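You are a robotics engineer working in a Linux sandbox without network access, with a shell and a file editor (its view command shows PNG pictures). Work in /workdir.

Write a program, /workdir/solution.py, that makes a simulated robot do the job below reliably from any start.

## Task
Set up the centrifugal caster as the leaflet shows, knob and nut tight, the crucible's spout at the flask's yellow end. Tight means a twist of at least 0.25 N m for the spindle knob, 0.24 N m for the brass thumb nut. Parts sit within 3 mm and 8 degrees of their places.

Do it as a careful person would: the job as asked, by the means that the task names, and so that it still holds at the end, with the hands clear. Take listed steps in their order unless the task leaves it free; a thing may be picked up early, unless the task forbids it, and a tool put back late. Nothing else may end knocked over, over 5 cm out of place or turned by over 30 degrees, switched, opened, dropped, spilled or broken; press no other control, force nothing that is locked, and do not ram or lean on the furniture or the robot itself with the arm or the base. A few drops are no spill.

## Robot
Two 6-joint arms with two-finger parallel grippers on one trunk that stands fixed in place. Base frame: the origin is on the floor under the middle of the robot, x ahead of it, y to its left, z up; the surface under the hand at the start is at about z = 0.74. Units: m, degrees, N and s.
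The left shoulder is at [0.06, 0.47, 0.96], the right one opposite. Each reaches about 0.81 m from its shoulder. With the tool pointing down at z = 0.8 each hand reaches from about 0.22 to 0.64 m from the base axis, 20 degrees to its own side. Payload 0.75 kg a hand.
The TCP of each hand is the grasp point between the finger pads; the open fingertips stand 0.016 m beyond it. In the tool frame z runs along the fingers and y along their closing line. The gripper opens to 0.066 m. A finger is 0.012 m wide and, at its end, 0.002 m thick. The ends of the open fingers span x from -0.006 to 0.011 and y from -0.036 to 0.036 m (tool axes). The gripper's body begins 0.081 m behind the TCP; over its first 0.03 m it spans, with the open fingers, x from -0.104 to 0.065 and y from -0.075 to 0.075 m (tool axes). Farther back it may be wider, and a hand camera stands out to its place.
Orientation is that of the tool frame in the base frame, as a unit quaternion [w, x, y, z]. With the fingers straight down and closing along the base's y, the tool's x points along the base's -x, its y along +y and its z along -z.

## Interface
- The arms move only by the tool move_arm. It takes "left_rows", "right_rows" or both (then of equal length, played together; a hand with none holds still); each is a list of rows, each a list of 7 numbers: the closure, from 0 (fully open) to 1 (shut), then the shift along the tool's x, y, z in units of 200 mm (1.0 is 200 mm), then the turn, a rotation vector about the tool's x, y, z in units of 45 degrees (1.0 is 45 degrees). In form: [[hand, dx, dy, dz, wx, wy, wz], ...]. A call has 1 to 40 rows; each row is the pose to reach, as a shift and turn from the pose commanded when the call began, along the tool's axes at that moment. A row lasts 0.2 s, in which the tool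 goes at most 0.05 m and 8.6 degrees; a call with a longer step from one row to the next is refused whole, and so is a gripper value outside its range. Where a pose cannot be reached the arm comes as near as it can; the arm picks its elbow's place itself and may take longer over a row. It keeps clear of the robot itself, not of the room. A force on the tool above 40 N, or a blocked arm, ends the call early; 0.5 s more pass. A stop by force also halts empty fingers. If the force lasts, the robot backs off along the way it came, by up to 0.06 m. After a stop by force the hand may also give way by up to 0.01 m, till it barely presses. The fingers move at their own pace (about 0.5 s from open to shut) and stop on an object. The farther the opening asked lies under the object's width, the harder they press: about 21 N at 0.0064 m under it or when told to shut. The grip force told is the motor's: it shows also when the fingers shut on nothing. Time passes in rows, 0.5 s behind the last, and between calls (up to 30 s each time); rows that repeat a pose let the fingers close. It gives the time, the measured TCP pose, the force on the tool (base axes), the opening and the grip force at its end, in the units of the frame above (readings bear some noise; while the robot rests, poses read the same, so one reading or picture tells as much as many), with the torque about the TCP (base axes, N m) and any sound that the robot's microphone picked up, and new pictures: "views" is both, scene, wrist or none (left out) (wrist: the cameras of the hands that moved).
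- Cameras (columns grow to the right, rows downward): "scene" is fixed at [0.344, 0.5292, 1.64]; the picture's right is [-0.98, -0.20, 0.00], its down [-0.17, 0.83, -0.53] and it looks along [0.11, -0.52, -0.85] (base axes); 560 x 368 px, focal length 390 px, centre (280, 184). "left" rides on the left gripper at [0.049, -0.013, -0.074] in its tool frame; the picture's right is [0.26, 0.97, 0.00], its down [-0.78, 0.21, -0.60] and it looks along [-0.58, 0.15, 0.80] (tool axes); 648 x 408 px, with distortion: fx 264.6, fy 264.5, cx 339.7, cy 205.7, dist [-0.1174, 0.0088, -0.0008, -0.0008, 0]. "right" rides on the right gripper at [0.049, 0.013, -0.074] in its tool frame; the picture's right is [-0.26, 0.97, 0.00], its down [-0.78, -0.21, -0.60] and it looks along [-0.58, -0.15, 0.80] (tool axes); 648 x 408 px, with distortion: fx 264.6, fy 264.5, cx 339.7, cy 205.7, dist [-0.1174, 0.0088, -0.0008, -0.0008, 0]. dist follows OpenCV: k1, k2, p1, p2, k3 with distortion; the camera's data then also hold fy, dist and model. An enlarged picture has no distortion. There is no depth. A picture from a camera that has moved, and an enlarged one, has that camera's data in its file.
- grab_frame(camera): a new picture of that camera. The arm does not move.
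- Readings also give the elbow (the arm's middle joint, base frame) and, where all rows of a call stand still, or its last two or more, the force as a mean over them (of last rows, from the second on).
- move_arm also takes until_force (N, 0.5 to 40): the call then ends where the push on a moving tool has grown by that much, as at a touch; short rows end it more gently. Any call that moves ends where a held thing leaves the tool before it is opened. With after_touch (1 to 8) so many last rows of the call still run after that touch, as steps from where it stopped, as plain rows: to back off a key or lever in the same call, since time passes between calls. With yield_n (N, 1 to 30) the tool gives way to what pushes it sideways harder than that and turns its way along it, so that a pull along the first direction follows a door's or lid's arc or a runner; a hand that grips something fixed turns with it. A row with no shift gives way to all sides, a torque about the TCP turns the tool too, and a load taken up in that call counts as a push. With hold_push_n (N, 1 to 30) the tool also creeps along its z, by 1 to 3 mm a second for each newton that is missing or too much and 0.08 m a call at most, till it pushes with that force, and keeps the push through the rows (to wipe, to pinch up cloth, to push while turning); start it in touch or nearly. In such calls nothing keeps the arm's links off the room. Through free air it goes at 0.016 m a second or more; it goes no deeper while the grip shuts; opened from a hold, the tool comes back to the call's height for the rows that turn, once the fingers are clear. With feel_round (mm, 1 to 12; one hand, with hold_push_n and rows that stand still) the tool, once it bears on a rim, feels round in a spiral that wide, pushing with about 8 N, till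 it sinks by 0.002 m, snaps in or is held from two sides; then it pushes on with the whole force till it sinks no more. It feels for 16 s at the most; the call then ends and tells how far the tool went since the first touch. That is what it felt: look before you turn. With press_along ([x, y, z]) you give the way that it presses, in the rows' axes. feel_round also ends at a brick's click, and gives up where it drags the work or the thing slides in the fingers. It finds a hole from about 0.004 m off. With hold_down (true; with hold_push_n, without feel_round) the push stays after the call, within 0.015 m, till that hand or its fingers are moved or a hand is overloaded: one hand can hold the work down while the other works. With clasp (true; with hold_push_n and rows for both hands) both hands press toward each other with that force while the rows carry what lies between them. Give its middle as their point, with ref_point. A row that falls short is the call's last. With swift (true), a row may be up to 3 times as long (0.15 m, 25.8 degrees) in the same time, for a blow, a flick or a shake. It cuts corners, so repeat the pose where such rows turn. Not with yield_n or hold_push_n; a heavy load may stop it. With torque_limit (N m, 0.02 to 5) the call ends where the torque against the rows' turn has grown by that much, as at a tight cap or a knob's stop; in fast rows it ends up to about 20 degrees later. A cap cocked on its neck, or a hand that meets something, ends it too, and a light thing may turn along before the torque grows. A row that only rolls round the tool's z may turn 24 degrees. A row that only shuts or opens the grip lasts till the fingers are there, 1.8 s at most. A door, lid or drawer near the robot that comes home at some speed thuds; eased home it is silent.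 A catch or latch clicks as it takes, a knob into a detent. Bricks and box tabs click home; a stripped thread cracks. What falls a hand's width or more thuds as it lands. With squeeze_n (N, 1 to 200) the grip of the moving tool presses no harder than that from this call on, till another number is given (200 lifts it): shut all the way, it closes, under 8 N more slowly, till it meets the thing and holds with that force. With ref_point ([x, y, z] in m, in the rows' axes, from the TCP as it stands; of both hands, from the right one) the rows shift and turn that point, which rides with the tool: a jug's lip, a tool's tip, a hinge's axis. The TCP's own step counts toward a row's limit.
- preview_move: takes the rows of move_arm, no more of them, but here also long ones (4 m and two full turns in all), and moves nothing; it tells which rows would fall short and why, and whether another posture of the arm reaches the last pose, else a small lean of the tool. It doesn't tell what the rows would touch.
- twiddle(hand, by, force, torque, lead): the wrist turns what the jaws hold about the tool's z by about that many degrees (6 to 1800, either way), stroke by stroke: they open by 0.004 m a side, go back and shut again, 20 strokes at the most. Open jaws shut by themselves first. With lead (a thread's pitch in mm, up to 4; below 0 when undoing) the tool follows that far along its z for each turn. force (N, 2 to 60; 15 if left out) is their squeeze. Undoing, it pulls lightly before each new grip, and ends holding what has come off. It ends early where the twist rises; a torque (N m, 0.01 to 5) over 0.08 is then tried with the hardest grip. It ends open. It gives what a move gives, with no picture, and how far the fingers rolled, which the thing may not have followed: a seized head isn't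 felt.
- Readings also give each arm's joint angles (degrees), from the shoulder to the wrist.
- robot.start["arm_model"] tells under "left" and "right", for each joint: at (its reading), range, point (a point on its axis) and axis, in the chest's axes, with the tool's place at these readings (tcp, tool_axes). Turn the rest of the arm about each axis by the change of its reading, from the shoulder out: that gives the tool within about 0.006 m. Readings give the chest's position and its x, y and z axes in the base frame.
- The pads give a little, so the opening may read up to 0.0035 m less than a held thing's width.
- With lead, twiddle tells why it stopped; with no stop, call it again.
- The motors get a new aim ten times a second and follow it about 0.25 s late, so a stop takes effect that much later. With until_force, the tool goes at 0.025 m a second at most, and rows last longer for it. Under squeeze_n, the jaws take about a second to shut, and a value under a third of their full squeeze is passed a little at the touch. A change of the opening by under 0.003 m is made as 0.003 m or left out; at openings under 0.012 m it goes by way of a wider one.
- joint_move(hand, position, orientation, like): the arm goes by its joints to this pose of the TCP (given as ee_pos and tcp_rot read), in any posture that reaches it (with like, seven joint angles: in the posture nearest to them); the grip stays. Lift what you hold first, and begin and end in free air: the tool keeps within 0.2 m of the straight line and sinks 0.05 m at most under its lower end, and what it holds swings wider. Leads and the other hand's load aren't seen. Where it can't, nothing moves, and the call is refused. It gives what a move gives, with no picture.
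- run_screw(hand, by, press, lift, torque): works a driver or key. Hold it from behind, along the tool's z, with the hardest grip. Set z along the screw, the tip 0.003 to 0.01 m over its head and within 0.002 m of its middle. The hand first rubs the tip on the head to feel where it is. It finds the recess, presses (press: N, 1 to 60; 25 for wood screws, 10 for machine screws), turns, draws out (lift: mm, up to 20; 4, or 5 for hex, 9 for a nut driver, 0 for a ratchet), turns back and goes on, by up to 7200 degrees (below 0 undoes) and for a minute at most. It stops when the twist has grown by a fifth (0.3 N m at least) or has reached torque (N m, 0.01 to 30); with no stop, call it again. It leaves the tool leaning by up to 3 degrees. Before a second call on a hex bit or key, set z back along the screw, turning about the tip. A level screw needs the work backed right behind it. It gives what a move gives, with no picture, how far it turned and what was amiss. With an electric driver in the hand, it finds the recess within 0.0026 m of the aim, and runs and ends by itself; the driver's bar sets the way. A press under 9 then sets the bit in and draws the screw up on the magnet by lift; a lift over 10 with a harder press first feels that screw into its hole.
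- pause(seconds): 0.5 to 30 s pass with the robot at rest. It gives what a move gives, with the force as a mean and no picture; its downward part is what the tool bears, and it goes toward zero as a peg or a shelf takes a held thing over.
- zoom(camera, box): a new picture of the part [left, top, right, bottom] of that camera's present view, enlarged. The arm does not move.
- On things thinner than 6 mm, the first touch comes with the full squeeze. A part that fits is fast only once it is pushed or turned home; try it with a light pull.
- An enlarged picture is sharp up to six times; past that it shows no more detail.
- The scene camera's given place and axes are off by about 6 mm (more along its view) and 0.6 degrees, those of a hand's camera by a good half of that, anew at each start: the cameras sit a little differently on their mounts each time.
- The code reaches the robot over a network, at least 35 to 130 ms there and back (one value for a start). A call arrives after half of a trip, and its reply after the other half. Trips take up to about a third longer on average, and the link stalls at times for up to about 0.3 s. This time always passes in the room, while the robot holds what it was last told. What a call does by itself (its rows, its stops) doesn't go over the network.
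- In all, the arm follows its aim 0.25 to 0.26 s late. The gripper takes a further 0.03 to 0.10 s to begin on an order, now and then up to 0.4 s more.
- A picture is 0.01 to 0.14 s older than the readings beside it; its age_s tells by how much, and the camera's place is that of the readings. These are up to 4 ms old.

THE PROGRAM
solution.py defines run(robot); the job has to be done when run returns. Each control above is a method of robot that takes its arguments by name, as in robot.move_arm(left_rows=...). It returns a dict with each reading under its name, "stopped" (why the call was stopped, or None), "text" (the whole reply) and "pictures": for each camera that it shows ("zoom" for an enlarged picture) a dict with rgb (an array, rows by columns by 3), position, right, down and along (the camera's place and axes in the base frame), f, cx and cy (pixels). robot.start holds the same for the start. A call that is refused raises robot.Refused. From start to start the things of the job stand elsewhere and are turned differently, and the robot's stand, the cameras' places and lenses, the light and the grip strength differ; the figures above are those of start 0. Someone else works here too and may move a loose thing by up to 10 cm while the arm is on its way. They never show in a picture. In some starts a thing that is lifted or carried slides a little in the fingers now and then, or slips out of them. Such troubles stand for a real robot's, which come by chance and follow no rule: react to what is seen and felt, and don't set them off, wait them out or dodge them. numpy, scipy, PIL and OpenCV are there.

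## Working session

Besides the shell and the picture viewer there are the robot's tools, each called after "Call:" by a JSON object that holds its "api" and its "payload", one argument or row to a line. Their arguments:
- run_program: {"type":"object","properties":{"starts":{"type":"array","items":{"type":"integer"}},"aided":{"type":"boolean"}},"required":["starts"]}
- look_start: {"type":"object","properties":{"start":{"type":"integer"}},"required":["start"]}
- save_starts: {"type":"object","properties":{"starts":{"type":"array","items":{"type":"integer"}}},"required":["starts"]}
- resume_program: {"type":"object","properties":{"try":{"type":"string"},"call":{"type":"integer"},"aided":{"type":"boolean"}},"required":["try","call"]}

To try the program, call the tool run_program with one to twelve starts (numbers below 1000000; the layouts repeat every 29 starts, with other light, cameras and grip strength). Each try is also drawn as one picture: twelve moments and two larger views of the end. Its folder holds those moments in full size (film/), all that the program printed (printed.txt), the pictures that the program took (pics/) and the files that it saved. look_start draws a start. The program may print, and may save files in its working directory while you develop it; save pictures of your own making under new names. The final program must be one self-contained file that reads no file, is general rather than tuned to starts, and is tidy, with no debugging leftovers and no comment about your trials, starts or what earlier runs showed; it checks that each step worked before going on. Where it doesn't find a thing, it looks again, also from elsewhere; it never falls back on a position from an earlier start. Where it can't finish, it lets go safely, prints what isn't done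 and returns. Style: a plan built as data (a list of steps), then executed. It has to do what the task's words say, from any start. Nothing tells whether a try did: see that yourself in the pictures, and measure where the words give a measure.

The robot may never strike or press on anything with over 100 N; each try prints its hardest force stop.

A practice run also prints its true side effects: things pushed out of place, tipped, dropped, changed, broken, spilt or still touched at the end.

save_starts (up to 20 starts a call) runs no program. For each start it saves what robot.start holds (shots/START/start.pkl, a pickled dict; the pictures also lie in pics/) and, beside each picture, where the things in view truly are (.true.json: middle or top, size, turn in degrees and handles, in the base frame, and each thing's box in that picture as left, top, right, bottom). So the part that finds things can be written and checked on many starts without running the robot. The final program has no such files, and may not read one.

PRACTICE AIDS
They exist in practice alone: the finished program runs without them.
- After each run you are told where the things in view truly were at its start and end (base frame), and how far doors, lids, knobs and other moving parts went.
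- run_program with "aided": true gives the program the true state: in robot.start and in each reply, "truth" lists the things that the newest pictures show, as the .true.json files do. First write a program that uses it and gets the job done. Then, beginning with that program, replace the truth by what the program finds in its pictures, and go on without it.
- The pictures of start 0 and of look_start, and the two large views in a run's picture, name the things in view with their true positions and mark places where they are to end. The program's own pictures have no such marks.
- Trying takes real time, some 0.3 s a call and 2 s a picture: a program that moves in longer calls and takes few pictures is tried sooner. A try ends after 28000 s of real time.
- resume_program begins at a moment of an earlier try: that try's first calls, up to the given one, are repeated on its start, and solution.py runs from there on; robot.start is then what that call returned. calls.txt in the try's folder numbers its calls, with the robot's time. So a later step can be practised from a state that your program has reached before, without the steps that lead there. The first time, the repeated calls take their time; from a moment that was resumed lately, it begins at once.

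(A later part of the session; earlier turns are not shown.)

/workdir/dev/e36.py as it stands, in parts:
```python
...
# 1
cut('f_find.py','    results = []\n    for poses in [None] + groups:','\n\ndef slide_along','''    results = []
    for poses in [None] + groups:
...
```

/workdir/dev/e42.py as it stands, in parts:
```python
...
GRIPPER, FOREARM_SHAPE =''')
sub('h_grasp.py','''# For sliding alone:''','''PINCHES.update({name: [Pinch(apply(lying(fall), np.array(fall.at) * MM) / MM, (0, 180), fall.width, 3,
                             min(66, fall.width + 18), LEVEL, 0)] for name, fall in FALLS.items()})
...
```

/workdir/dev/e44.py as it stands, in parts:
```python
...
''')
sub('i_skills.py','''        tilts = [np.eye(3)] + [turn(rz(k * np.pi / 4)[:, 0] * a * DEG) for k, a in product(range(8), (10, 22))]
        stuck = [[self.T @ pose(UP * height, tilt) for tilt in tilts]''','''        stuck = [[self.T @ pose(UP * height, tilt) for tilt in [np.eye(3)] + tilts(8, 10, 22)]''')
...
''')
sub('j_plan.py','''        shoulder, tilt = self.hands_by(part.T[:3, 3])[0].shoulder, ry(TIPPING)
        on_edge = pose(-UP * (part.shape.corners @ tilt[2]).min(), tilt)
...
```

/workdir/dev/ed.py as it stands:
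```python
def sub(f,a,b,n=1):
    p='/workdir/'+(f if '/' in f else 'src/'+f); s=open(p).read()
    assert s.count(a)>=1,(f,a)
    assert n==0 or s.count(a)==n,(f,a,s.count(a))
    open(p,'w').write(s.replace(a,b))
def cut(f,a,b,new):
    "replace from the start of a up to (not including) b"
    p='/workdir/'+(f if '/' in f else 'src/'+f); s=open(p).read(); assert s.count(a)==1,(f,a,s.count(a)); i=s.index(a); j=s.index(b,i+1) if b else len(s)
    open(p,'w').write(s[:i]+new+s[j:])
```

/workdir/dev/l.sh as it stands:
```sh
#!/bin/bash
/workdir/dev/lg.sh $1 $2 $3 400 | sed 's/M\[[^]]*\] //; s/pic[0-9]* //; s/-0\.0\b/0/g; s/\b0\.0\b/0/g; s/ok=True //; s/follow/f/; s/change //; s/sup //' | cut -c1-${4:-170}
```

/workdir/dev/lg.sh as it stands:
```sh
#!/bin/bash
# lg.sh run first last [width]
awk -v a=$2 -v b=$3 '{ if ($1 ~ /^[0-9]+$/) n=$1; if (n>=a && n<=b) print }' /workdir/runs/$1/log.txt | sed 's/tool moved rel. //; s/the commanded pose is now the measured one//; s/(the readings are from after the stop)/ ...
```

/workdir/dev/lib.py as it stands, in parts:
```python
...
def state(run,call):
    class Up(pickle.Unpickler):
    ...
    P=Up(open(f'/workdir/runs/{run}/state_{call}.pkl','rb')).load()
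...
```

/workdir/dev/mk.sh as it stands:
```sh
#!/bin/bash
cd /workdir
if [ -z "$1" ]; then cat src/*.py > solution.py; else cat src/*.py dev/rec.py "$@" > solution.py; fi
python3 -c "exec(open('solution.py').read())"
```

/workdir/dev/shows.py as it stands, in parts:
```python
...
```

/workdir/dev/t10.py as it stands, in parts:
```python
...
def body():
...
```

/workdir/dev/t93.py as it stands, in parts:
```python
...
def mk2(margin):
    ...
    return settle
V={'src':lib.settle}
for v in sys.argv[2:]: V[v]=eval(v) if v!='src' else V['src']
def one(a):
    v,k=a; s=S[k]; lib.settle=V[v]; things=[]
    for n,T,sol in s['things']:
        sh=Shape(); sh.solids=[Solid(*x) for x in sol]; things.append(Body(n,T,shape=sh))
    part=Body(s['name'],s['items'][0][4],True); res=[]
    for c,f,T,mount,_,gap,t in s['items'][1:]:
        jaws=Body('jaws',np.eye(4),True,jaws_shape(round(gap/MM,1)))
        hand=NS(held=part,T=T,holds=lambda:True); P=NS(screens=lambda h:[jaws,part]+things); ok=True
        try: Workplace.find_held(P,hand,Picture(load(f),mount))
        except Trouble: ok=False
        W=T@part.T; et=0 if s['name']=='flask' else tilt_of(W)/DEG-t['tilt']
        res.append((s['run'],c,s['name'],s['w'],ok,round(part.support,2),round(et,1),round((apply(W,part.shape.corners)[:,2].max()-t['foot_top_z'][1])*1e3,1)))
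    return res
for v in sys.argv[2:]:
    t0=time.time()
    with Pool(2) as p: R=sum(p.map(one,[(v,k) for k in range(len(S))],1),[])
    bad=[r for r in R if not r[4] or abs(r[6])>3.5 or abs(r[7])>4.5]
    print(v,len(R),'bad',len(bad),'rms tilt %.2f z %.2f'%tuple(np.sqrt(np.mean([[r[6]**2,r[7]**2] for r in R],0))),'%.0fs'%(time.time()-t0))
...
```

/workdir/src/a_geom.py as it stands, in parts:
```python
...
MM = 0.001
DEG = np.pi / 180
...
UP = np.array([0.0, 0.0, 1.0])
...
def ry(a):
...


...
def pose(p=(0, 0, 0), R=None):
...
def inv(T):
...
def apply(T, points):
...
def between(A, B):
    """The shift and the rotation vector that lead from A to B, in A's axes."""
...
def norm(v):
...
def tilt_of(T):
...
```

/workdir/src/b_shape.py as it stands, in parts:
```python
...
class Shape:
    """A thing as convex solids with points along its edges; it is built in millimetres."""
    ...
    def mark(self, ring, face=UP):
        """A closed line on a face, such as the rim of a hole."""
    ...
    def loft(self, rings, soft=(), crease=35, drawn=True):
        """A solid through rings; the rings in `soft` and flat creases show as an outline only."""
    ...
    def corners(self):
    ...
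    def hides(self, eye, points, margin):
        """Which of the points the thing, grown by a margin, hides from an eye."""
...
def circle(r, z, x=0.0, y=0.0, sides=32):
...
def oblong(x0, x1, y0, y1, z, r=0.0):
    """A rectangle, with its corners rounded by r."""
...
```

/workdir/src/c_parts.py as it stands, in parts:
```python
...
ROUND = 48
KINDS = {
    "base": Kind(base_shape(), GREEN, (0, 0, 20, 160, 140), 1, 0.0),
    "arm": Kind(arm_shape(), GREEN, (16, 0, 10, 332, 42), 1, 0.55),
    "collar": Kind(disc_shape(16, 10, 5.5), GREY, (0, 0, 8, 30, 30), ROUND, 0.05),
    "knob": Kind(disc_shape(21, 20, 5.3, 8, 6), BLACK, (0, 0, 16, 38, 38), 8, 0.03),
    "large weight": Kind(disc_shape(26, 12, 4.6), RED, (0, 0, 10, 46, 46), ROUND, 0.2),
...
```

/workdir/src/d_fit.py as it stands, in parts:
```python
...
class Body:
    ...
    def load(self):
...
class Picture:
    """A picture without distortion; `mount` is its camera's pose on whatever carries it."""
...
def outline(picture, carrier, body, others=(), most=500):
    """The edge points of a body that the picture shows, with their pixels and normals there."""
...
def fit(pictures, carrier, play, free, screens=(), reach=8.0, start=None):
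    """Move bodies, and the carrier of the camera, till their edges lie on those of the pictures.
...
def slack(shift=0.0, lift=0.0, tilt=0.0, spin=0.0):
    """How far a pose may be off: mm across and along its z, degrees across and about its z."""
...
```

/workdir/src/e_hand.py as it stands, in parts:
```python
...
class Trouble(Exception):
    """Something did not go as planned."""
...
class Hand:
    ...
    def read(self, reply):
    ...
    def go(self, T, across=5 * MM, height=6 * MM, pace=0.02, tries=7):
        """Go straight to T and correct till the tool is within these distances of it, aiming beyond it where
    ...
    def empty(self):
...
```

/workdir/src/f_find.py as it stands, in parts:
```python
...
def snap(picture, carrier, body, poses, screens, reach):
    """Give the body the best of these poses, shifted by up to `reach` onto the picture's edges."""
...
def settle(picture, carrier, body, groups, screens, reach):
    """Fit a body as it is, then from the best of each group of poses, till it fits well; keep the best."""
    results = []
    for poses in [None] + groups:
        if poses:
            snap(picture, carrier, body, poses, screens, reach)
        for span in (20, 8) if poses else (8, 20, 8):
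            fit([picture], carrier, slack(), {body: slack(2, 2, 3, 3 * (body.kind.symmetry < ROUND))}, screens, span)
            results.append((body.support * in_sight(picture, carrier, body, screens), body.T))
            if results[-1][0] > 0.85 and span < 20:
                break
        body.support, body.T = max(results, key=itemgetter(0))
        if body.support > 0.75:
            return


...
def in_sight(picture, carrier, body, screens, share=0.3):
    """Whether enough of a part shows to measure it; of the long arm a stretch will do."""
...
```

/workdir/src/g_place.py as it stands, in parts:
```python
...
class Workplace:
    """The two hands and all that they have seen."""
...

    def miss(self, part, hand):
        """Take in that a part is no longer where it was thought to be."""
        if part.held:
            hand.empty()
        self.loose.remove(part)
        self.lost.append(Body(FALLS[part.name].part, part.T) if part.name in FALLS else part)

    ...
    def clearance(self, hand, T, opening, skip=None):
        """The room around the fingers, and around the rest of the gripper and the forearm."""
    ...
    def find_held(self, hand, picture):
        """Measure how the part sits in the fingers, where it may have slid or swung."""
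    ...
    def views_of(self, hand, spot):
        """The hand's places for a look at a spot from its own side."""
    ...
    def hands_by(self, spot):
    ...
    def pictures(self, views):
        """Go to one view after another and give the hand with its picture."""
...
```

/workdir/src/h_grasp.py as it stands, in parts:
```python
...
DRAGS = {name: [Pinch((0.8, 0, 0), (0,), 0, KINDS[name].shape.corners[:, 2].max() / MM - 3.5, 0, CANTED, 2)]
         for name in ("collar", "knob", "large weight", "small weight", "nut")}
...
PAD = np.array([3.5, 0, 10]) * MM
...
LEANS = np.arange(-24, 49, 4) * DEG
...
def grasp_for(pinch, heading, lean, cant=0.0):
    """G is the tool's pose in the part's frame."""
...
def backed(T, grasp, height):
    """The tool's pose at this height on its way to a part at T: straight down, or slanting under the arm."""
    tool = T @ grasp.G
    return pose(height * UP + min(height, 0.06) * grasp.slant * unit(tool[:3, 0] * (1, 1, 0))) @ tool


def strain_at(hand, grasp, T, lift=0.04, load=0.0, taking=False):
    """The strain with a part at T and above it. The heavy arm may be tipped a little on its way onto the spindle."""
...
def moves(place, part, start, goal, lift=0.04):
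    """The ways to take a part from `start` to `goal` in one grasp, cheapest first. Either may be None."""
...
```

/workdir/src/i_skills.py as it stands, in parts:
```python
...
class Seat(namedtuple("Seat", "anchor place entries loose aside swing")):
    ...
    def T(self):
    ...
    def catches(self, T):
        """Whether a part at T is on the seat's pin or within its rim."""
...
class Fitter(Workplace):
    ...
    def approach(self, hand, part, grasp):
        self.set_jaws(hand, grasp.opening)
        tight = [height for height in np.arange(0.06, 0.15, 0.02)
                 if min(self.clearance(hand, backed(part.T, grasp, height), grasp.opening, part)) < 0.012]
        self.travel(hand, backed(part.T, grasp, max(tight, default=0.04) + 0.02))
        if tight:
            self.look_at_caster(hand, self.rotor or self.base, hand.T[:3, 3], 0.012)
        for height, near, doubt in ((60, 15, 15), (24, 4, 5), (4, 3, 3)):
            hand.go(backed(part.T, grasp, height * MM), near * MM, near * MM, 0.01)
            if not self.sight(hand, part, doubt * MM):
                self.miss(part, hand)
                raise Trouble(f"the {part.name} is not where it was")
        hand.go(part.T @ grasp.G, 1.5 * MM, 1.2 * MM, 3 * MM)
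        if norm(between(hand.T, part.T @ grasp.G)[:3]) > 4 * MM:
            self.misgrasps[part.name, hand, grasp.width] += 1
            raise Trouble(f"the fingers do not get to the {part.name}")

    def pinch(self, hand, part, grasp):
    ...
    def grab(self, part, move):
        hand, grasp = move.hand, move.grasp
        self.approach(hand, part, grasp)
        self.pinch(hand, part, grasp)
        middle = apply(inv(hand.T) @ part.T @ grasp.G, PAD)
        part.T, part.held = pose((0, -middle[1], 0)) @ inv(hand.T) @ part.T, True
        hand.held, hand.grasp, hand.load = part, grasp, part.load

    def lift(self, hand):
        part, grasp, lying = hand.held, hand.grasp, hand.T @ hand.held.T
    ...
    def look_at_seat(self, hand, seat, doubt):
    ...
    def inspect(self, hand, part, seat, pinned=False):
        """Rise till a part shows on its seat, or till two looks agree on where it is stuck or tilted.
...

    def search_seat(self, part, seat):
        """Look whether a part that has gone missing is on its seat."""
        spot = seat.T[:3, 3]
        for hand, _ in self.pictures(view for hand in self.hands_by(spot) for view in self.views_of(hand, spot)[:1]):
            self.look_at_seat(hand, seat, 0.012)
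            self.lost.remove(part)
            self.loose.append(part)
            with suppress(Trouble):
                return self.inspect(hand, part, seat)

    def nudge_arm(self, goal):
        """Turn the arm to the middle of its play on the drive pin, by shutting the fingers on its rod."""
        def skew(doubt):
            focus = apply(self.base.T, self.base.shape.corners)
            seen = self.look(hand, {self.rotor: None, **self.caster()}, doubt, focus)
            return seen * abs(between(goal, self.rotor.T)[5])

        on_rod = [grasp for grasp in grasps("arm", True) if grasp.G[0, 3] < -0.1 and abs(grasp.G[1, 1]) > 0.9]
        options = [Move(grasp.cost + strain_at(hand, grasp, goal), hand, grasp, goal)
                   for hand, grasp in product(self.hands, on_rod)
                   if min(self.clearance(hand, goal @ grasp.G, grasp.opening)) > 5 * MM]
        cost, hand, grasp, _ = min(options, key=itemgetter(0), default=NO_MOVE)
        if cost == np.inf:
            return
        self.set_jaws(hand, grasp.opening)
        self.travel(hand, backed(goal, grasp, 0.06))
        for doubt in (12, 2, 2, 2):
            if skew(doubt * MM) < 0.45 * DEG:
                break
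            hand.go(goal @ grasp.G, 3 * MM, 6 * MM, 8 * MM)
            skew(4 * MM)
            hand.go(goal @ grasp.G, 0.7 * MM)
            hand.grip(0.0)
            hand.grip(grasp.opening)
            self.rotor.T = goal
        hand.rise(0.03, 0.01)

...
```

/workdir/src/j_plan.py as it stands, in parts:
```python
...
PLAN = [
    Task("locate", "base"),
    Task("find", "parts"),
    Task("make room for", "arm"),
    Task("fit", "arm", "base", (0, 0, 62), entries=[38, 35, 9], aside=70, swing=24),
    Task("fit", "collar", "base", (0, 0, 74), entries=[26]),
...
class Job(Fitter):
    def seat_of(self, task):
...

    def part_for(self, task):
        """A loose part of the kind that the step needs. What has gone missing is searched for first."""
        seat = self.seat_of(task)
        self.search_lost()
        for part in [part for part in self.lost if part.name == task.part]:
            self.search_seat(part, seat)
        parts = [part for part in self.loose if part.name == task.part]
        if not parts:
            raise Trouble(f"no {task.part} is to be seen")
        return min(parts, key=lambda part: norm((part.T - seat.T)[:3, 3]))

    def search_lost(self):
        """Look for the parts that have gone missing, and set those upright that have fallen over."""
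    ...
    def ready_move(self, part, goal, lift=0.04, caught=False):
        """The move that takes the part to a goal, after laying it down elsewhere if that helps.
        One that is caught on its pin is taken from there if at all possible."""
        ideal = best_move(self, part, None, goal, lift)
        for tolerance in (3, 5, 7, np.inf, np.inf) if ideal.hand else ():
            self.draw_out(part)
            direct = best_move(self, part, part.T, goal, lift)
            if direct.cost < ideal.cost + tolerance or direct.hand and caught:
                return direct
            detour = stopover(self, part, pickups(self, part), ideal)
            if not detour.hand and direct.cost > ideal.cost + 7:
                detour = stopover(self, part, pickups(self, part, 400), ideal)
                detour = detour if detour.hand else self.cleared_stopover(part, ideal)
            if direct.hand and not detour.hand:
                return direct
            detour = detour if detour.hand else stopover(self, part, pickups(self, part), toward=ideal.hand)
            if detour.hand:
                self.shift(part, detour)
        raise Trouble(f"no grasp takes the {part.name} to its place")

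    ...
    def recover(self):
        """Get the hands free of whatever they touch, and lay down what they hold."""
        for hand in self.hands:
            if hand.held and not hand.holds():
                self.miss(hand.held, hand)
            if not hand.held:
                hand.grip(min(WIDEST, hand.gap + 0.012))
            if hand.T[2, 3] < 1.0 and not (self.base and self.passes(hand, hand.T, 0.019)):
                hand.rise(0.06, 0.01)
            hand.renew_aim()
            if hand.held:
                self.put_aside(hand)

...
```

```bash
cd /workdir/dev; python3 - <<'E'
s=open('t93.py').read()
s=s.replace("V={'src':lib.settle}","""def mk3(margin,scale,base=0):
    def settle(picture, carrier, body, groups, screens, reach):
        results, before = [], body.T
        for poses in [None] + groups:
            if poses: snap(picture, carrier, body, poses, screens, reach)
            for span in (20, 8) if poses else (8, 20, 8):
                fit([picture], carrier, slack(), {body: slack(2, 2, 3, 3 * (body.kind.symmetry < ROUND))}, screens, span)
                sup=body.support * in_sight(picture, carrier, body, screens)
                moved=norm(between(before,body.T)/slack(3,3,5,5))*scale
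                results.append((sup-margin*min(moved,1),sup, body.T))
                if sup > 0.85 and span < 20: break
            _,body.support, body.T = max(results, key=itemgetter(0))
            if body.support > 0.75: return
    return settle
def hard(v):
    s = Shape().loft([oblong(e - 25.7, 26.9 - e, e - 19.2, 19.2 - e, z, 11.2 - e / 2) for e, z in ((2.2, 1), (0, 5), (0, 34), (1.8, 36))], soft=range(4))
    s.mark(oblong(-25.2,26.4,-18.7,18.7,34.7,11))
    s.mark(oblong(-20.3, 21.5, -13.1, 13.1, 36.1, 6)).mark(circle(3.6, 41, 0, 26.1, 16)[:, [2, 0, 1]], (1, 0, 0))
    s.loft([circle(r, x, 0, 26.1, 24)[:, [2, 0, 1]] for r, x in ((8.1, 26), (8.1, 39), (6, 41))], soft=range(3))
    KINDS['crucible']=KINDS['crucible']._replace(shape=s); return v
V={'src':lib.settle}""").replace("for v in sys.argv[2:]: V[v]=eval(v) if v!='src' else V['src']\n","").replace("    t0=time.time()\n","    t0=time.time(); V[v]=eval(v) if v!='src' else V['src']\n")
open('t93.py','w').write(s)
E
OMP_NUM_THREADS=1 OPENBLAS_NUM_THREADS=1 timeout 550 python3 t93.py crucible 'mk2(0.2)' 'mk3(0.15,1)' 'mk3(0.25,0.7)' 'hard(mk3(0.15,1))' 'hard(mk3(0.25,0.7))' 'hard(mk3(0,1))'; python3 shows.py 034_start75:786 034_start75:788 034_start75:790 035_start77:843
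```

```text
mk2(0.2) 282 bad 0 rms tilt 0.64 z 0.80 39s
    
mk3(0.15,1) 282 bad 9 rms tilt 3.57 z 2.09 39s
    034:75:788(cruc 0.71 t-9.4 z-5.0) 034:75:790(cruc 0.66 t-9.5 z-5.7) 038:126:743(cruc 0.63 t4.6 z0.2) 047:119:753(cruc 0.62 t-23.4 z-14.6) 047:119:755(cruc 0.64 t-22.9 z-12.9) 047:119:757(cruc 0.58 t-23.8 z-12.8) 047:119:759(cruc 0.59 t-23.3 z-12.5) 047:119:761(cruc 0.62 t-23.4 z-12.8) 047:119:763(cruc 0.58 t-23.4 z-12.2)
mk3(0.25,0.7) 282 bad 7 rms tilt 3.48 z 2.04 45s
    038:126:743(cruc 0.63 t4.6 z0.2) 047:119:753(cruc 0.62 t-23.4 z-14.6) 047:119:755(cruc 0.64 t-22.9 z-12.9) 047:119:757(cruc 0.58 t-23.8 z-12.8) 047:119:759(cruc 0.59 t-23.3 z-12.5) 047:119:761(cruc 0.62 t-23.4 z-12.8) 047:119:763(cruc 0.58 t-23.4 z-12.2)
hard(mk3(0.15,1)) 282 bad 11 rms tilt 3.38 z 2.11 68s
    034:78:688(cruc 0.75 t3.6 z2.9) 034:78:690(cruc 0.73 t3.6 z2.8) 034:78:694(cruc 0.7 t3.7 z2.7) 038:126:741(cruc 0.93 t6.1 z-0.1) 038:126:751(cruc 0.88 t4.5 z2.0) 047:119:753(cruc 0.61 t-22.3 z-14.8) 047:119:755(cruc 0.61 t-21.8 z-12.8) 047:119:757(cruc 0.49 t-22.5 z-12.7) 047:119:759(cruc 0.58 t-22.5 z-12.7) 047:119:761(cruc 0.6 t-22.6 z-13.0) 047:119:763(cruc 0.58 t-21.8 z-12.4)
hard(mk3(0.25,0.7)) 282 bad 9 rms tilt 3.34 z 2.11 64s
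    034:78:688(cruc 0.75 t3.6 z2.9) 034:78:690(cruc 0.73 t3.6 z2.8) 034:78:694(cruc 0.7 t3.7 z2.7) 047:119:753(cruc 0.61 t-22.3 z-14.8) 047:119:755(cruc 0.61 t-21.8 z-12.8) 047:119:757(cruc 0.49 t-22.5 z-12.7) 047:119:759(cruc 0.58 t-22.5 z-12.7) 047:119:761(cruc 0.6 t-22.6 z-13.0) 047:119:763(cruc 0.58 t-21.8 z-12.4)
hard(mk3(0,1)) 282 bad 16 rms tilt 3.69 z 2.05 61s
    034:75:781(cruc 0.7 t11.4 z0.1) 034:75:788(cruc 0.55 t-9.5 z-6.0) 034:75:790(cruc 0.57 t-8.2 z-5.9) 034:78:688(cruc 0.75 t3.6 z2.9) 035:85:691(cruc 0.75 t12.6 z3.7) 035:85:693(cruc 0.72 t12.5 z3.5) 038:126:741(cruc 0.93 t6.1 z-0.1) 038:97:879(cruc 0.65 t8.6 z4.4) 042:107:754(cruc 0.62 t21.6 z-0.4) 042:107:756(cruc 0.65 t19.2 z-0.5) 042:107:762(cruc 0.66 t4.6 z0.2) 047:119:753(cruc 0.61 t-22.3 z-14.8) 047:119:755(cruc 0.61 t-5.4 z-12.8) 047:119:757(cruc 0.63 t-23.6 z-12.7)
```

View /workdir/dev/a.png

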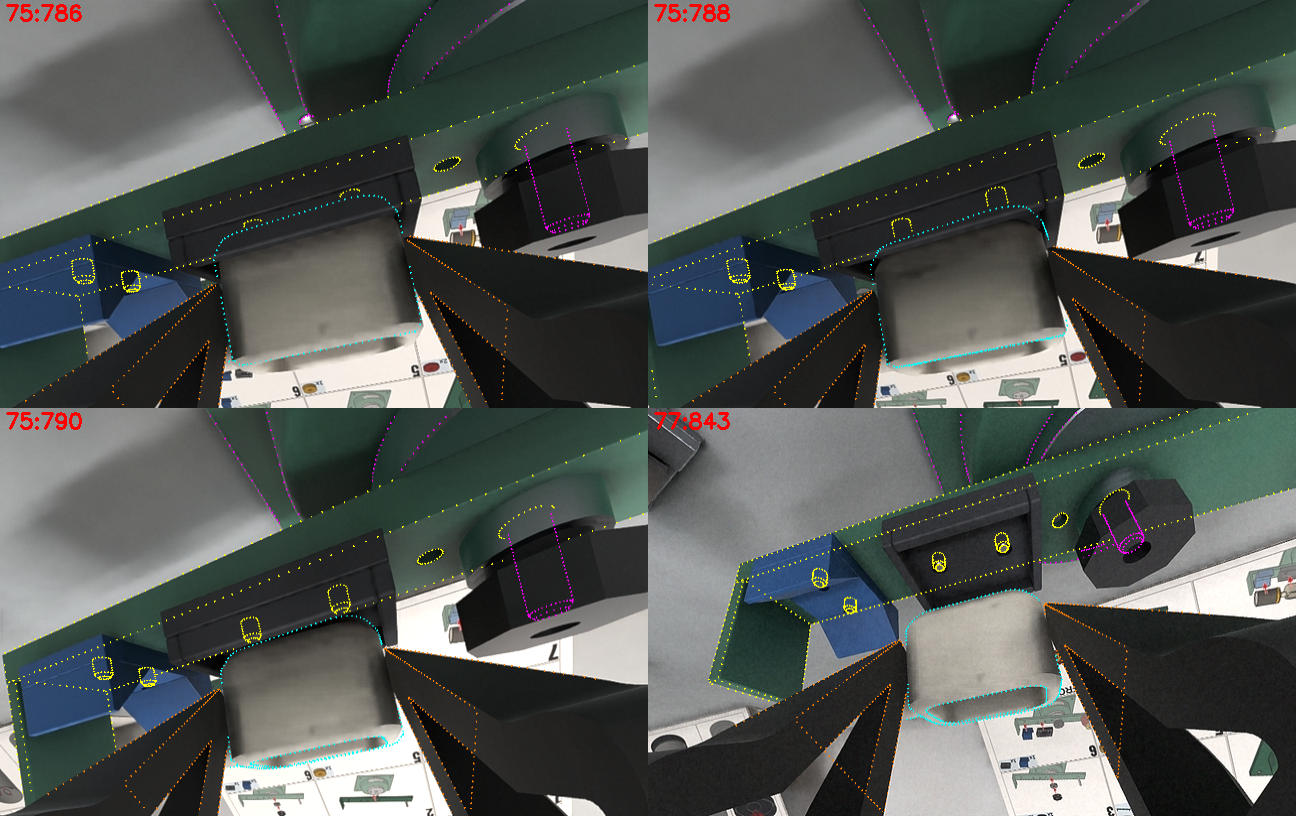

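```bash
cd /workdir/dev; python3 - <<'E'
s=open('t93.py').read()
s=s.replace("        try: Workplace.find_held(P,hand,Picture(load(f),mount))\n","""        pic=Picture(load(f),mount)
        if os.environ.get('PERT'):
            lib.settle=mk2(0.2)
            with suppress(Trouble): Workplace.find_held(P,hand,pic)
            lib.settle=V[v]; good=part.T; rng=np.random.default_rng(c+k*1000)
            part.T=pose(PAD+T[2,:3]*rng.uniform(2,8)*MM,ry(rng.uniform(-5,5)*DEG))@pose(-PAD)@good
        try: Workplace.find_held(P,hand,pic)
""").replace("    return res\n","        if os.environ.get('PERT'): part.T=good\n    return res\n").replace("in s['items'][1:]:","in s['items'][1:3 if os.environ.get('PERT') else None]:")
open('t93.py','w').write(s)
E
export OMP_NUM_THREADS=1 OPENBLAS_NUM_THREADS=1; timeout 280 python3 t93.py all 'mk2(0.2)';  PERT=1 timeout 290 python3 t93.py all src 'mk2(0.2)'
```

```text
mk2(0.2) 1119 bad 79 rms tilt 0.50 z 2.15 81s
    034:77:128(arm 0.89 t0.5 z4.9) 034:77:131(arm 0.87 t-0.0 z-6.2) 034:77:134(arm 0.91 t0.6 z-4.8) 034:77:137(arm 0.87 t0.7 z-5.2) 034:77:140(arm 0.81 t-0.2 z-7.2) 034:77:143(arm 0.85 t0.8 z-7.0) 035:77:103(arm 0.94 t-0.2 z-5.7) 035:77:105(arm 0.92 t0.2 z-5.5) 035:77:107(arm 0.92 t0.7 z-5.3) 035:77:109(arm 0.86 t1.1 z-6.0) 035:77:111(arm 0.88 t1.5 z-5.1) 035:77:113(arm 0.88 t1.3 z-6.3) 035:77:115(arm 0.9 t0.8 z-5.2) 035:77:117(arm 0.91 t1.5 z-6.9)
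src 376 bad 8 rms tilt 1.36 z 1.44 52s
    034:78:688(cruc 0.8 t4.9 z3.6) 035:87:663(flas 0.79 t0 z-5.4) 035:87:705(flas 0.76 t0 z-4.7) 035:87:708(flas 0.76 t0 z-5.5) 038:85:698(cruc 0.72 t5.7 z3.6) 038:87:661(flas 0.76 t0 z-4.6) 038:87:663(flas 0.74 t0 z-5.1) 047:119:753(cruc 0.62 t-23.4 z-14.6)
mk2(0.2) 376 bad 14 rms tilt 1.10 z 1.63 60s
    034:74:608(carr 0.66 t1.7 z9.6) 034:78:688(cruc 0.8 t4.9 z3.6) 034:79:648(carr 0.58 t5.2 z10.5) 035:82:592(carr 0.65 t5.2 z5.2) 035:82:594(carr 0.63 t2.1 z10.2) 035:87:663(flas 0.79 t0 z-5.4) 035:87:705(flas 0.75 t0 z-4.6) 035:87:708(flas 0.75 t0 z-5.5) 038:126:741(cruc 0.94 t5.9 z0.1) 038:85:698(cruc 0.71 t7.5 z4.8) 038:87:661(flas 0.76 t0 z-4.6) 038:87:663(flas 0.74 t0 z-5.1) 038:97:879(cruc 0.6 t5.9 z4.0) 047:119:751(cruc 0.59 t11.3 z7.8)
```

```bash
cd /workdir/dev; python3 - <<'E'
s=open('t93.py').read()
s=s.replace("def hard(v):","""def mk4(margin,deg,mm):
    def settle(picture, carrier, body, groups, screens, reach):
        results, before = [], body.T
        for poses in [None] + groups:
            if poses: snap(picture, carrier, body, poses, screens, reach)
            for span in (20, 8) if poses else (8, 20, 8):
                fit([picture], carrier, slack(), {body: slack(2, 2, 3, 3 * (body.kind.symmetry < ROUND))}, screens, span)
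                sup=body.support * in_sight(picture, carrier, body, screens)
                moved=norm(between(before,body.T)/slack(mm,mm,deg,deg))
                results.append((sup-margin*min(moved,1),sup, body.T))
                if sup > 0.85 and span < 20: break
            _,body.support, body.T = max(results, key=itemgetter(0))
            if body.support > 0.75: return
    return settle
def mk5(margin):
    def settle(picture, carrier, body, groups, screens, reach):
        results, expected = [], len(outline(picture,carrier,body,screens)[0])
        for poses in [None] + groups:
            if poses: snap(picture, carrier, body, poses, screens, reach)
            for span in (20, 8) if poses else (8, 20, 8):
                fit([picture], carrier, slack(), {body: slack(2, 2, 3, 3 * (body.kind.symmetry < ROUND))}, screens, span)
                sup=body.support * in_sight(picture, carrier, body, screens)
                results.append((sup*min(1,body.seen/max(expected,1))+margin*(not results),sup, body.T))
                if sup > 0.85 and span < 20: break
            _,body.support, body.T = max(results, key=itemgetter(0))
            if body.support > 0.75: return
    return settle
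def hard(v):""").replace("or abs(r[7])>4.5]","or abs(r[7])>(9 if r[2]=='arm' else 6 if r[2]=='flask' else 4.5)]")
open('t93.py','w').write(s)
E
export OMP_NUM_THREADS=1 OPENBLAS_NUM_THREADS=1; timeout 280 python3 t93.py crucible 'mk4(0.3,12,25)' 'mk5(0.1)' 'mk5(0.13)' 'mk2(0.16)';  PERT=1 timeout 290 python3 t93.py crucible,carriage 'mk4(0.3,12,25)' 'mk5(0.1)' 'mk5(0.13)' 'mk2(0.16)'
```

```text
mk4(0.3,12,25) 282 bad 1 rms tilt 0.75 z 0.79 34s
    038:126:741(cruc 0.87 t7.1 z-0.1)
mk5(0.1) 282 bad 8 rms tilt 3.55 z 2.10 39s
    034:75:788(cruc 0.71 t-9.4 z-5.0) 034:75:790(cruc 0.65 t-9.5 z-5.7) 047:119:753(cruc 0.62 t-23.4 z-14.6) 047:119:755(cruc 0.64 t-22.9 z-12.9) 047:119:757(cruc 0.58 t-23.8 z-12.8) 047:119:759(cruc 0.57 t-23.3 z-12.5) 047:119:761(cruc 0.6 t-23.4 z-12.8) 047:119:763(cruc 0.57 t-23.4 z-12.2)
mk5(0.13) 282 bad 4 rms tilt 2.22 z 1.40 43s
    034:75:788(cruc 0.71 t-9.4 z-5.0) 034:75:790(cruc 0.65 t-9.5 z-5.7) 047:119:761(cruc 0.64 t-23.4 z-12.8) 047:119:763(cruc 0.57 t-23.4 z-12.2)
mk2(0.16) 282 bad 1 rms tilt 0.78 z 0.81 43s
    038:126:741(cruc 0.87 t7.1 z-0.1)
mk4(0.3,12,25) 184 bad 0 rms tilt 0.63 z 0.87 43s
    
mk5(0.1) 184 bad 2 rms tilt 1.89 z 1.39 41s
    038:97:877(cruc 0.78 t6.4 z2.7) 047:119:753(cruc 0.61 t-23.3 z-14.6)
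mk5(0.13) 184 bad 3 rms tilt 1.88 z 1.43 37s
    038:126:741(cruc 0.66 t0.8 z4.6) 038:97:877(cruc 0.78 t6.4 z2.7) 047:119:753(cruc 0.61 t-23.3 z-14.6)
mk2(0.16) 184 bad 3 rms tilt 1.96 z 0.98 35s
    038:126:741(cruc 0.93 t5.7 z0.0) 038:97:834(carr 0.81 t21.8 z6.4) 047:119:753(cruc 0.47 t-11.5 z-0.6)
```

```bash
cd /workdir/dev; cat > /tmp/e.py <<'E'
from ed import *
sub('f_find.py','''till it fits well; keep the best."""
    results = []
''','''till it fits well; keep the best.
    A held body counts as moved only where that fits clearly better."""
    def worth(result):
        return result[0] - 0.3 * body.held * min(1, norm(between(before, result[1]) / slack(25, 25, 12, 12)))

    before, results = body.T, []
''')
sub('f_find.py','body.support, body.T = max(results, key=itemgetter(0))','body.support, body.T = max(results, key=worth)')
E
PYTHONPATH=. python3 /tmp/e.py
cat > t94.py <<'E'
from lib import *
P=state('047_start113',617); task=PLAN[13]; seat=P.seat_of(task); part=[p for p in P.loose if p.name=='cradle'][0]
def d(m):
    G=m.grasp.G; on_arm,(x,y,z)=inv(P.rotor.T)@m.goal,0.7*part.shape.corners.max(0); eye=(on_arm@G@m.hand.mount)[:3,3]
    return f"{m.hand.side} {m.cost:.1f} w{m.grasp.width*1e3:.0f} lean {np.arcsin(-G[2,0])/DEG:.0f} cant {np.arcsin(G[2,1])/DEG:.0f} hid {P.rotor.shape.hides(eye, apply(on_arm, oblong(-x, x, -y, y, z)), 0).mean()}"
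for st in (None,part.T):
    for m in islice(moves(P,part,st,seat.T,0.037),5): print(d(m))
    print()
P=state('047_start119',152); goal=P.seat_of(PLAN[5]).T
for hand in P.hands:
  for h in (0,-20,20,-35,35,180,160,200,145,215):
    r=[(g.cost+strain_at(hand,g,goal),l/DEG,min(P.clearance(hand,goal@g.G,g.opening))) for l in LEANS for g in [grasp_for(DRAGS['arm'][1],h*DEG,l)]]
    print(hand.side,h,np.round(min(r),3))
E
python3 t94.py; cd ..; for r in runs/04[27]_* runs/038_*; do grep -E "DONE (fit collar|square arm)" $r/log.txt | sed 's/.*call //; s/ t=.*//' | tr '\n' ' ' | awk -v r=${r#runs/} '{printf "%s:%d ", r, $2-$1}'; done; echo; cat runs/0{34,35,38,42,47}_*/log.txt | grep -E "^TAKE cradle" | awk '{print $3,$5,$6,$8}' | sort -k2 -n | tail -22 | tr '\n' ';'
```

```text
right 3.8 w56 lean 16 cant -7 hid 0.25
right 3.8 w56 lean -24 cant 0 hid 0.0
right 3.9 w56 lean -24 cant 7 hid 0.0
right 3.9 w56 lean 28 cant -7 hid 0.5
right 4.0 w56 lean -20 cant 7 hid 0.0

right 6.6 w56 lean 48 cant -7 hid 0.5
right 8.7 w56 lean 44 cant 0 hid 1.0
right 9.3 w56 lean 48 cant 0 hid 1.0
right 9.7 w56 lean 40 cant 0 hid 1.0
right 10.6 w56 lean 40 cant 7 hid 1.0

left 0 [ 2.859 24.     0.004]
left -20 [ 5.242 36.     0.004]
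left 20 [ 2.301 20.     0.005]
left -35 [    inf -24.      0.005]
left 35 [ 2.163 20.     0.005]
left 180 [  4.273 -20.      0.004]
left 160 [    inf -24.      0.004]
left 200 [  4.054 -16.      0.005]
left 145 [    inf -24.      0.005]
left 215 [  4.209 -16.      0.005]
right 0 [    inf -24.      0.004]
right -20 [    inf -24.      0.004]
right 20 [    inf -24.      0.005]
right -35 [    inf -24.      0.005]
right 35 [    inf -24.      0.005]
right 180 [    inf -24.      0.004]
right 160 [    inf -24.      0.004]
right 200 [    inf -24.      0.005]
right 145 [    inf -24.      0.005]
right 215 [    inf -24.      0.005]
042_start100:5 042_start101:5 042_start102:5 042_start103:5 042_start104:4 042_start105:10 042_start107:4 042_start94:4 042_start95:4 042_start96:4 042_start98:18 042_start99:4 047_start113:10 047_start115:4 047_start117:5 047_start118:5 047_start119:0 047_start120:4 047_start121:5 047_start122:4 038_start106:-174 038_start126:-177 038_start77:-151 038_start83:-162 038_start85:-162 038_start87:-108 038_start88:-188 038_start89:-134 038_start90:-161 038_start92:-107 038_start93:-140 038_start97:-292 
r 2.5 w56 16;r 2.7 w56 16;r 2.9 w56 -24;r 2.9 w56 16;r 3.1 w56 16;r 3.1 w56 16;r 3.3 w56 -4;r 3.3 w56 16;r 3.5 w56 -24;r 3.8 w56 -24;r 3.8 w56 16;r 4.0 w56 -24;r 4.0 w56 -24;r 4.0 w56 -24;r 4.0 w56 -24;r 4.1 w56 -24;r 4.3 w56 -24;r 4.5 w56 16;r 4.7 w56 16;r 6.6 w56 48;r 12.5 w56 32;r 13.6 w56 40;
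```

```bash
cd /workdir/dev; cat > /tmp/e.py <<'E'
from ed import *
sub('i_skills.py','if min(self.clearance(hand, goal @ grasp.G, grasp.opening)) > 5 * MM]','if min(self.clearance(hand, self.rotor.T @ grasp.G, grasp.opening)) > 5 * MM]')
sub('i_skills.py','hand.go(goal @ grasp.G, 3 * MM, 6 * MM, 8 * MM)','hand.go(self.rotor.T @ grasp.G, 3 * MM, 6 * MM, 8 * MM)')
sub('h_grasp.py','''    """The tool's pose at this height on its way to a part at T: straight down, or slanting under the arm."""
    tool = T @ grasp.G
    return pose(height * UP + min(''','''    """The tool's pose at this height on its way to a part at T: straight onto it, or slanting under the arm."""
    tool, up = T @ grasp.G, T[:3, 2] if tilt_of(T) < 45 * DEG else UP
    return pose(height * up + min(''')
cut('j_plan.py','    def part_for(self, task):','        parts = [part for part in self.loose if part.name == task.part]','''    def part_for(self, task):
        """A loose part of the kind that the step needs. What has gone missing is searched for first, on the
        bench and on its seat, beginning where it was last."""
        seat = self.seat_of(task)
        if not any(seat.catches(part.T) for part in self.lost):
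            self.search_lost()
        for part in [part for part in self.lost if part.name == task.part]:
            self.search_seat(part, seat)
        self.search_lost()
''')
E
PYTHONPATH=. python3 /tmp/e.py; sed -n '/def part_for/,/def tip_up/p' ../src/j_plan.py; grep -n "misgrasps" ../src/*.py; cat drop.py | head -60
```

```text
    def part_for(self, task):
        """A loose part of the kind that the step needs. What has gone missing is searched for first, on the
        bench and on its seat, beginning where it was last."""
        seat = self.seat_of(task)
        if not any(seat.catches(part.T) for part in self.lost):
            self.search_lost()
        for part in [part for part in self.lost if part.name == task.part]:
            self.search_seat(part, seat)
        self.search_lost()
        parts = [part for part in self.loose if part.name == task.part]
        if not parts:
            raise Trouble(f"no {task.part} is to be seen")
        return min(parts, key=lambda part: norm((part.T - seat.T)[:3, 3]))

    def search_lost(self):
        """Look for the parts that have gone missing, and set those upright that have fallen over."""
        for _ in range(3):
            for part in list(self.lost):
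                if not self.survey([part.name], part.T[:3, 3]):
                    self.lost.remove(part)
            fallen = [part for part in self.loose if part.name in FALLS]
            if not fallen:
                return
            for part in fallen:
                self.tip_up(part)

    def tip_up(self, part):
../src/g_place.py:18:        self.lost, self.obstacles, self.misgrasps = [], [], Counter()
../src/h_grasp.py:130:        cost = grasp.cost + place.misgrasps[part.name, hand, grasp.width]
../src/i_skills.py:66:            self.misgrasps[part.name, hand, grasp.width] += 1
../src/i_skills.py:72:            self.misgrasps[part.name, hand, grasp.width] += 1
MAXTROUBLE=25
_dropped=Counter(); _rng=np.random.default_rng(int(time.time()*1e3)%100000)
@_wrap(Hand,'follow')
def _(old,h,poses,free=True):
    if h.held and free and len(poses)>7 and _dropped[h.held.name]<1:
        _dropped[h.held.name]+=1
        if _rng.random()<PDROP.get(h.held.name,0.5):
            k=int(_rng.integers(2,min(13,len(poses)-1))); aims,_=h.leads([h.readings_for(T) for T in poses[:k+2]]); g=h.gap
            print(f'DROP {h.held.name} at row {k}/{len(poses)} {f1((poses[k-1]@h.held.T)[:3,3],1e3)}'); print(f'[{R.n}] DROP {h.held.name} z {(poses[k-1]@h.held.T)[2,3]-BENCH:.3f}',file=R.out)
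            with suppress(Trouble): h.send(aims,[0.0]*(k-1)+[min(WIDEST,g+0.008)]*3)
            h.grip(0.0); raise Trouble('dropped')
    return old(h,poses,free)
@_wrap(Job,'part_for')
def _(old,P,task):
    try: return old(P,task)
    except Trouble as e:
        if 'to be seen' in str(e): R.troubles+=20
        raise
PDROP={'flask':1,'crucible':1,'cradle':0.8,'carriage':0.8,'arm':0.4}
```

```bash
cd /workdir/dev; cat > /tmp/e.py <<'E'
from ed import *
cut('j_plan.py','    def part_for(self, task):','        parts = [part for part in self.loose if part.name == task.part]','''    def part_for(self, task):
        """A loose part of the kind that the step needs. What has gone missing is searched for first, on the
        bench and on its seat, beginning where it was last."""
        seat = self.seat_of(task)
        if any(seat.catches(part.T) for part in self.lost):
            self.search_seat(task.part, seat)
        self.search_lost()
        self.search_seat(task.part, seat)
''')
cut('i_skills.py','    def search_seat(self, part, seat):','    def nudge_arm','''    def search_seat(self, name, seat):
        """If a part of this name has gone missing, look whether it is on its seat."""
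        spot, part = seat.T[:3, 3], next((part for part in self.lost if part.name == name), None)
        views = [view for hand in self.hands_by(spot) if part for view in self.views_of(hand, spot)[:1]]
        for hand, _ in self.pictures(views):
            self.look_at_seat(hand, seat, 0.012)
            self.lost.remove(part)
            self.loose.append(part)
            with suppress(Trouble):
                return self.inspect(hand, part, seat)

''')
sub('i_skills.py','''            self.misgrasps[part.name, hand, grasp.width] += 1
''','',2)
sub('i_skills.py','''        self.approach(hand, part, grasp)
        self.pinch(hand, part, grasp)
        middle =''','''        try:
            self.approach(hand, part, grasp)
            self.pinch(hand, part, grasp)
        except Trouble:
            self.misgrasps[part.name, hand, grasp.width] += part in self.loose
            raise
        middle =''')
sub('j_plan.py','''        raise Trouble(f"no grasp takes the {part.name} to its place")''','''        self.miss(part)
        raise Trouble(f"no grasp takes the {part.name} to its place")''')
sub('g_place.py','''    def miss(self, part, hand):
        """Take in that a part is no longer where it was thought to be."""
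        if part.held:
            hand.empty()
''','''    def miss(self, part):
        """Take in that a part is no longer where it was thought to be."""
        for hand in self.hands:
            if hand.held is part:
                hand.empty()
''')
sub('i_skills.py','self.miss(part, hand)','self.miss(part)',0)
sub('j_plan.py','self.miss(part, hand)','self.miss(part)',0)
sub('j_plan.py','self.miss(hand.held, hand)','self.miss(hand.held)',0)
E
PYTHONPATH=. python3 /tmp/e.py; cd ..; grep -n "self.miss(" src/*.py; grep -n "P.miss(" dev/*.py; echo "RESUME=('047_start113',617)" > dev/cfg.py; dev/mk.sh dev/full.py dev/cfg.py
```

```text
src/i_skills.py:62:                self.miss(part)
src/i_skills.py:127:            self.miss(part)
src/i_skills.py:294:        self.miss(part)
src/j_plan.py:76:        self.miss(part)
src/j_plan.py:97:        self.miss(part)
src/j_plan.py:215:                self.miss(hand.held)
dev/prop.py:16:    h=best.hand; P.grab(part,best); P.lift(h); P.travel(h,raised(best.goal,0.02)@inv(part.T)); h.follow(h.line(best.goal@inv(part.T),0.004),free=False); h.grip(h.grasp.opening); P.miss(part,h); h.rise(0.05,0.01)
dev/t77.py:4:if h.held: P.miss(h.held,h)
```

Call:
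{"api": "resume_program", "payload": {
  "try": "047_start113",
  "call": 617,
  "aided": true
}}

```text
start 113: the program ran to its end; ended at 1282 s after 127 calls; force stops 0; side effects: none; picture: runs/048_start113/film.png
truly, at the start (base frame, m): caster arm middle [0.359, -0.002, 0.773], turned -89.0 degrees; spindle collar middle [0.492, 0.188, 0.745], turned -2.0 degrees; large counterweight middle [0.337, 0.36, 0.746], turned 14.0 degrees; large counterweight middle [0.659, 0.299, 0.746], turned 94.0 degrees; small counterweight middle [0.541, 0.25, 0.746], turned -12.0 degrees; crucible carriage middle [0.462, -0.085, 0.748], turned 117.0 degrees; crucible middle [0.494, -0.286, 0.758], turned -41.0 degrees; flask cradle middle [0.436, 0.12, 0.752], turned -146.0 degrees; plaster flask middle [0.654, -0.164, 0.771], turned -74.0 degrees; spindle knob middle [0.41, 0.246, 0.75], turned 1.0 degrees; brass thumb nut middle [0.347, 0.238, 0.747], turned -52.0 degrees; pink wax ring middle [0.4, -0.415, 0.765], turned 0.0 degrees; flask rest middle [0.654, -0.164, 0.746], turned -74.0 degrees; green wax ring middle [0.4, -0.465, 0.764], turned 0.0 degrees; green wax ring middle [0.55, -0.415, 0.764], turned 0.0 degrees
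truly, at the end (base frame, m): caster arm middle [0.555, 0.039, 0.835], turned -90.0 degrees; spindle collar middle [0.556, 0.054, 0.819], turned -78.0 degrees; large counterweight middle [0.555, 0.176, 0.832], turned 105.0 degrees; large counterweight middle [0.556, 0.175, 0.82], turned 80.0 degrees; small counterweight middle [0.556, 0.175, 0.844], turned -15.0 degrees; crucible carriage middle [0.555, -0.013, 0.822], turned 90.0 degrees; crucible middle [0.555, -0.021, 0.84], turned -90.0 degrees; flask cradle middle [0.556, -0.087, 0.826], turned -91.0 degrees; plaster flask middle [0.556, -0.088, 0.848], turned 179.0 degrees; spindle knob middle [0.555, 0.055, 0.834], turned 26.0 degrees; brass thumb nut middle [0.555, 0.175, 0.857], turned -33.0 degrees; pink wax ring middle [0.4, -0.415, 0.765], turned 0.0 degrees; green wax ring middle [0.4, -0.465, 0.764], turned 0.0 degrees; pink wax ring middle [0.4, -0.515, 0.765], turned 0.0 degrees; pink wax ring middle [0.45, -0.415, 0.765], turned 0.0 degrees; blue wax ring middle [0.45, -0.465, 0.764], turned 0.0 degrees
[648] fit cradle: the cradle does not show on its seat
steps 17/17 calls 744 pics 46 t=1282 real 254 cpu 15
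```

```bash
cd /workdir; dev/l.sh 048_start113 640 675 170; printf "RESUME=('047_start119',152)\nLAST=6\n_r=restore\ndef restore(*a):\n    P=_r(*a); P.k=5; return P\n" > dev/cfg.py; dev/mk.sh dev/full.py dev/cfg.py
```

```text
  640 r rub 3.5 (-0.5 0.9 7.2)->(0.2 -0.7 -7.2) tilt 0.9 F(-0.2 0.1 -0.8) gap 55.5/32.2
  641 r held cradle 0.87/243 (0 0 0)(0 0 0) at (557.8 -86.8 816.2) tilt 0.8 true [[0.556, -0.086, 0.828] y-90.0 t1 z[0.815, 0.841]]
  641 r arm 0.75/315 (-0.1 0.2 0.5)(-0.2 0 0.2)
  642 r f 2 to (557.4 -90.9 839.7) miss (-0.3 -0.6 1.1)(0.2 0.2 -0.1) F(-4.6 -2.0 1.4) gap 55.5/32.1
  643 r grip 66 F(-2.9 -0.7 -1.8) gap 65.4/0
  644 r f 5 to (557.2 -91.5 866.4) miss (-1.1 0.3 -1.8)(0.1 0.2 0) F(9.5 3.9 -0.5) gap 65.4/0.1
  645 r f 5 to (556.2 -91.2 889.7) miss (-0.1 0.3 0.2)(0 0 0) F(-0.2 0 -0.2) gap 65.4/0.1
  646 r f 5 to (556.1 -90.9 914.8) miss (0 0.2 0.1)(0.1 0 0) F(9.2 4.5 0.5) gap 65.4/0
  647 r f 5 to (556.0 -90.7 939.9) miss (0.5 -0.1 0.4)(0 -0.2 -0.1) F(9.1 3.4 0.4) gap 65.4/0.1
  648 r f 5 to (556.5 -90.9 965.3) miss (-0.5 0.1 0.4)(0 -0.2 0.2) F(6.2 3.4 0.5) gap 65.4/0.1
fit the cradle: the cradle does not show on its seat
== RECOVER: call 648 t=1146.0
  649 l grip 60 F(-0.3 0.5 -1.4) gap 60.3/0.1
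  650 r f 18 to (494.6 -135.0 980.0) miss (0.3 -0.7 2.0)(0 -0.2 -0.2) F(1.2 0.7 0.5) gap 65.4/0.1
  652 r arm 0.73/500 (1.8 -1.5 1.5)(0.1 -0.3 0.1)
  653 r f 5 to (496.2 -137.5 1008.3) miss (-1.0 -0.3 -0.2)(-0.1 0.1 0.2) F(0.3 0.2 -1.4) gap 65.4/0.1
  654 r arm 0.95/338 (0.3 -0.5 -0.3)(0 0 0)
  655 r cradle 0.92/336 (-0.9 -0.1 1.4)(-0.2 -0.1 -0.2)
  INSPECT cradle miss (-0.9 0.4 -1.3)(0 0.3 0) 0.92 true [[0.555, -0.086, 0.826] y-90.0 t0 z[0.814, 0.839]]
== DONE fit cradle: call 655 t=1154.0
TAKE carriage r cost 4.7 w4 lean 32 cant 0 slant 0 at (464.6 -84.7 740.0) to (557.6 -12.3 815.2)
  656 r grip 15 F(-4.7 -3.2 -3.6) gap 15.3/0
  657 r f 11 to (476.1 -112.1 827.3) miss (0.3 -1.4 0.1)(0 0.2 0.1) F(-1.4 -1.9 -0.5) gap 15.3/0.1
  658 r carriage 0.72/406 (-1.7 1.4 -0.6)(0 0.1 0.7)
  659 r f 4 to (477.5 -113.7 791.4) miss (-0.6 0 0.4)(0 0.2 0.2) F(-4.3 -4.0 -0.6) gap 15.3/0
  660 r carriage 0.75/459 (-0.6 0.3 0.3)(-0.2 0.1 0.1)
  661 r f 3 to (477.9 -114.4 771.3) miss (0.3 0.2 0.7)(0 -0.1 -0.1) F(1.9 1.5 -1.0) gap 15.3/0
  662 r carriage 0.72/408 (-0.5 0.1 0)(-0.1 0 0.1)
  663 r f 2 to (478.4 -114.6 767.3) miss (0.1 0.5 0.2)(0.2 -0.1 -0.3) F(2.7 2.5 -1.6) gap 15.3/0.1
  664 r grip 0 F(0.7 0 -0.1) gap 3.6/33.0
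  665 r f 3 to (478.0 -113.8 789.1) miss (-0.8 -1.1 -3.3)(-0.2 0.2 0) F(1.7 1.1 -2.2) gap 3.6/33.0
  666 r held carriage 0.78/361 (-0.1 0.2 0)(-0.2 -0.2 -0.1) at (465.7 -87.3 758.4) tilt 0 true [[0.461, -0.086, 0.767] y117.0 t0 z[0.759, 0.775]]
  667 r f 6 to (477.2 -114.7 886.0) miss (-1.3 -0.1 -1.4)(-0.2 0 0.2) F(-1.9 -1.5 -2.2) gap 3.6/33.2
  668 r f 7 to (553.5 -43.8 880.0) miss (0.8 -1.0 -0.1)(-0.1 0 -0.1) F(-5.1 -6.4 -2.7) gap 3.6/33.0
  669 r held carriage 0.78/361 (-0.1 0.1 0.2)(-0.1 -0.1 -0.1) at (556.6 -15.3 851.8) tilt 0.5 true [[0.554, -0.015, 0.86] y90.0 t1 z[0.852, 0.869]]
  669 r arm 0.73/500 (0.5 1.1 1.1)(-0.1 -0.1 0.4)
  670 r f 2 to (554.8 -41.8 867.0) miss (0.3 -0.3 2.4)(0.1 0 0.1) F(-0.5 -0.7 -1.5) gap 3.6/33.1
  671 r held carriage 0.75/361 (0.1 -0.1 -0.1)(0.2 0.1 0.1) at (557.0 -12.6 841.7) tilt 0.3 true [[0.555, -0.013, 0.849] y90.0 t1 z[0.841, 0.858]]
  671 r arm 0.80/500 (0.2 0.7 0)(-0.2 0 -0.1)
  672 r f 4 to (554.9 -42.1 856.7) miss (-0.5 -0.3 -2.0)(-0.1 0 0) F(7.3 8.1 0.4) gap 3.6/32.6
  673 r held carriage 0.80/361 (-0.1 0 0)(0.1 -0.1 -0.1) at (556.5 -12.8 826.9) tilt 0.4 true [[0.554, -0.013, 0.835] y90.0 t1 z[0.826, 0.843]]
  673 r arm 0.77/500 (0 0.3 0.2)(0 0.1 0.2)
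  674 r rub 3.5 (-0.6 -0.1 4.6)->(0.3 0.4 -7.4) tilt 0.4 F(-4.8 -5.8 0.7) gap 3.6/32.7
  675 r held carriage 0.81/360 (-0.1 0.1 -0.1)(-0.5 -0.4 -0.1) at (556.9 -12.2 815.1) tilt 0.2 true [[0.555, -0.013, 0.822] y90.0 t0 z[0.814, 0.831]]
  675 r arm 0.73/500 (-0.4 0.3 -0.2)(0 0 -0.2)
```

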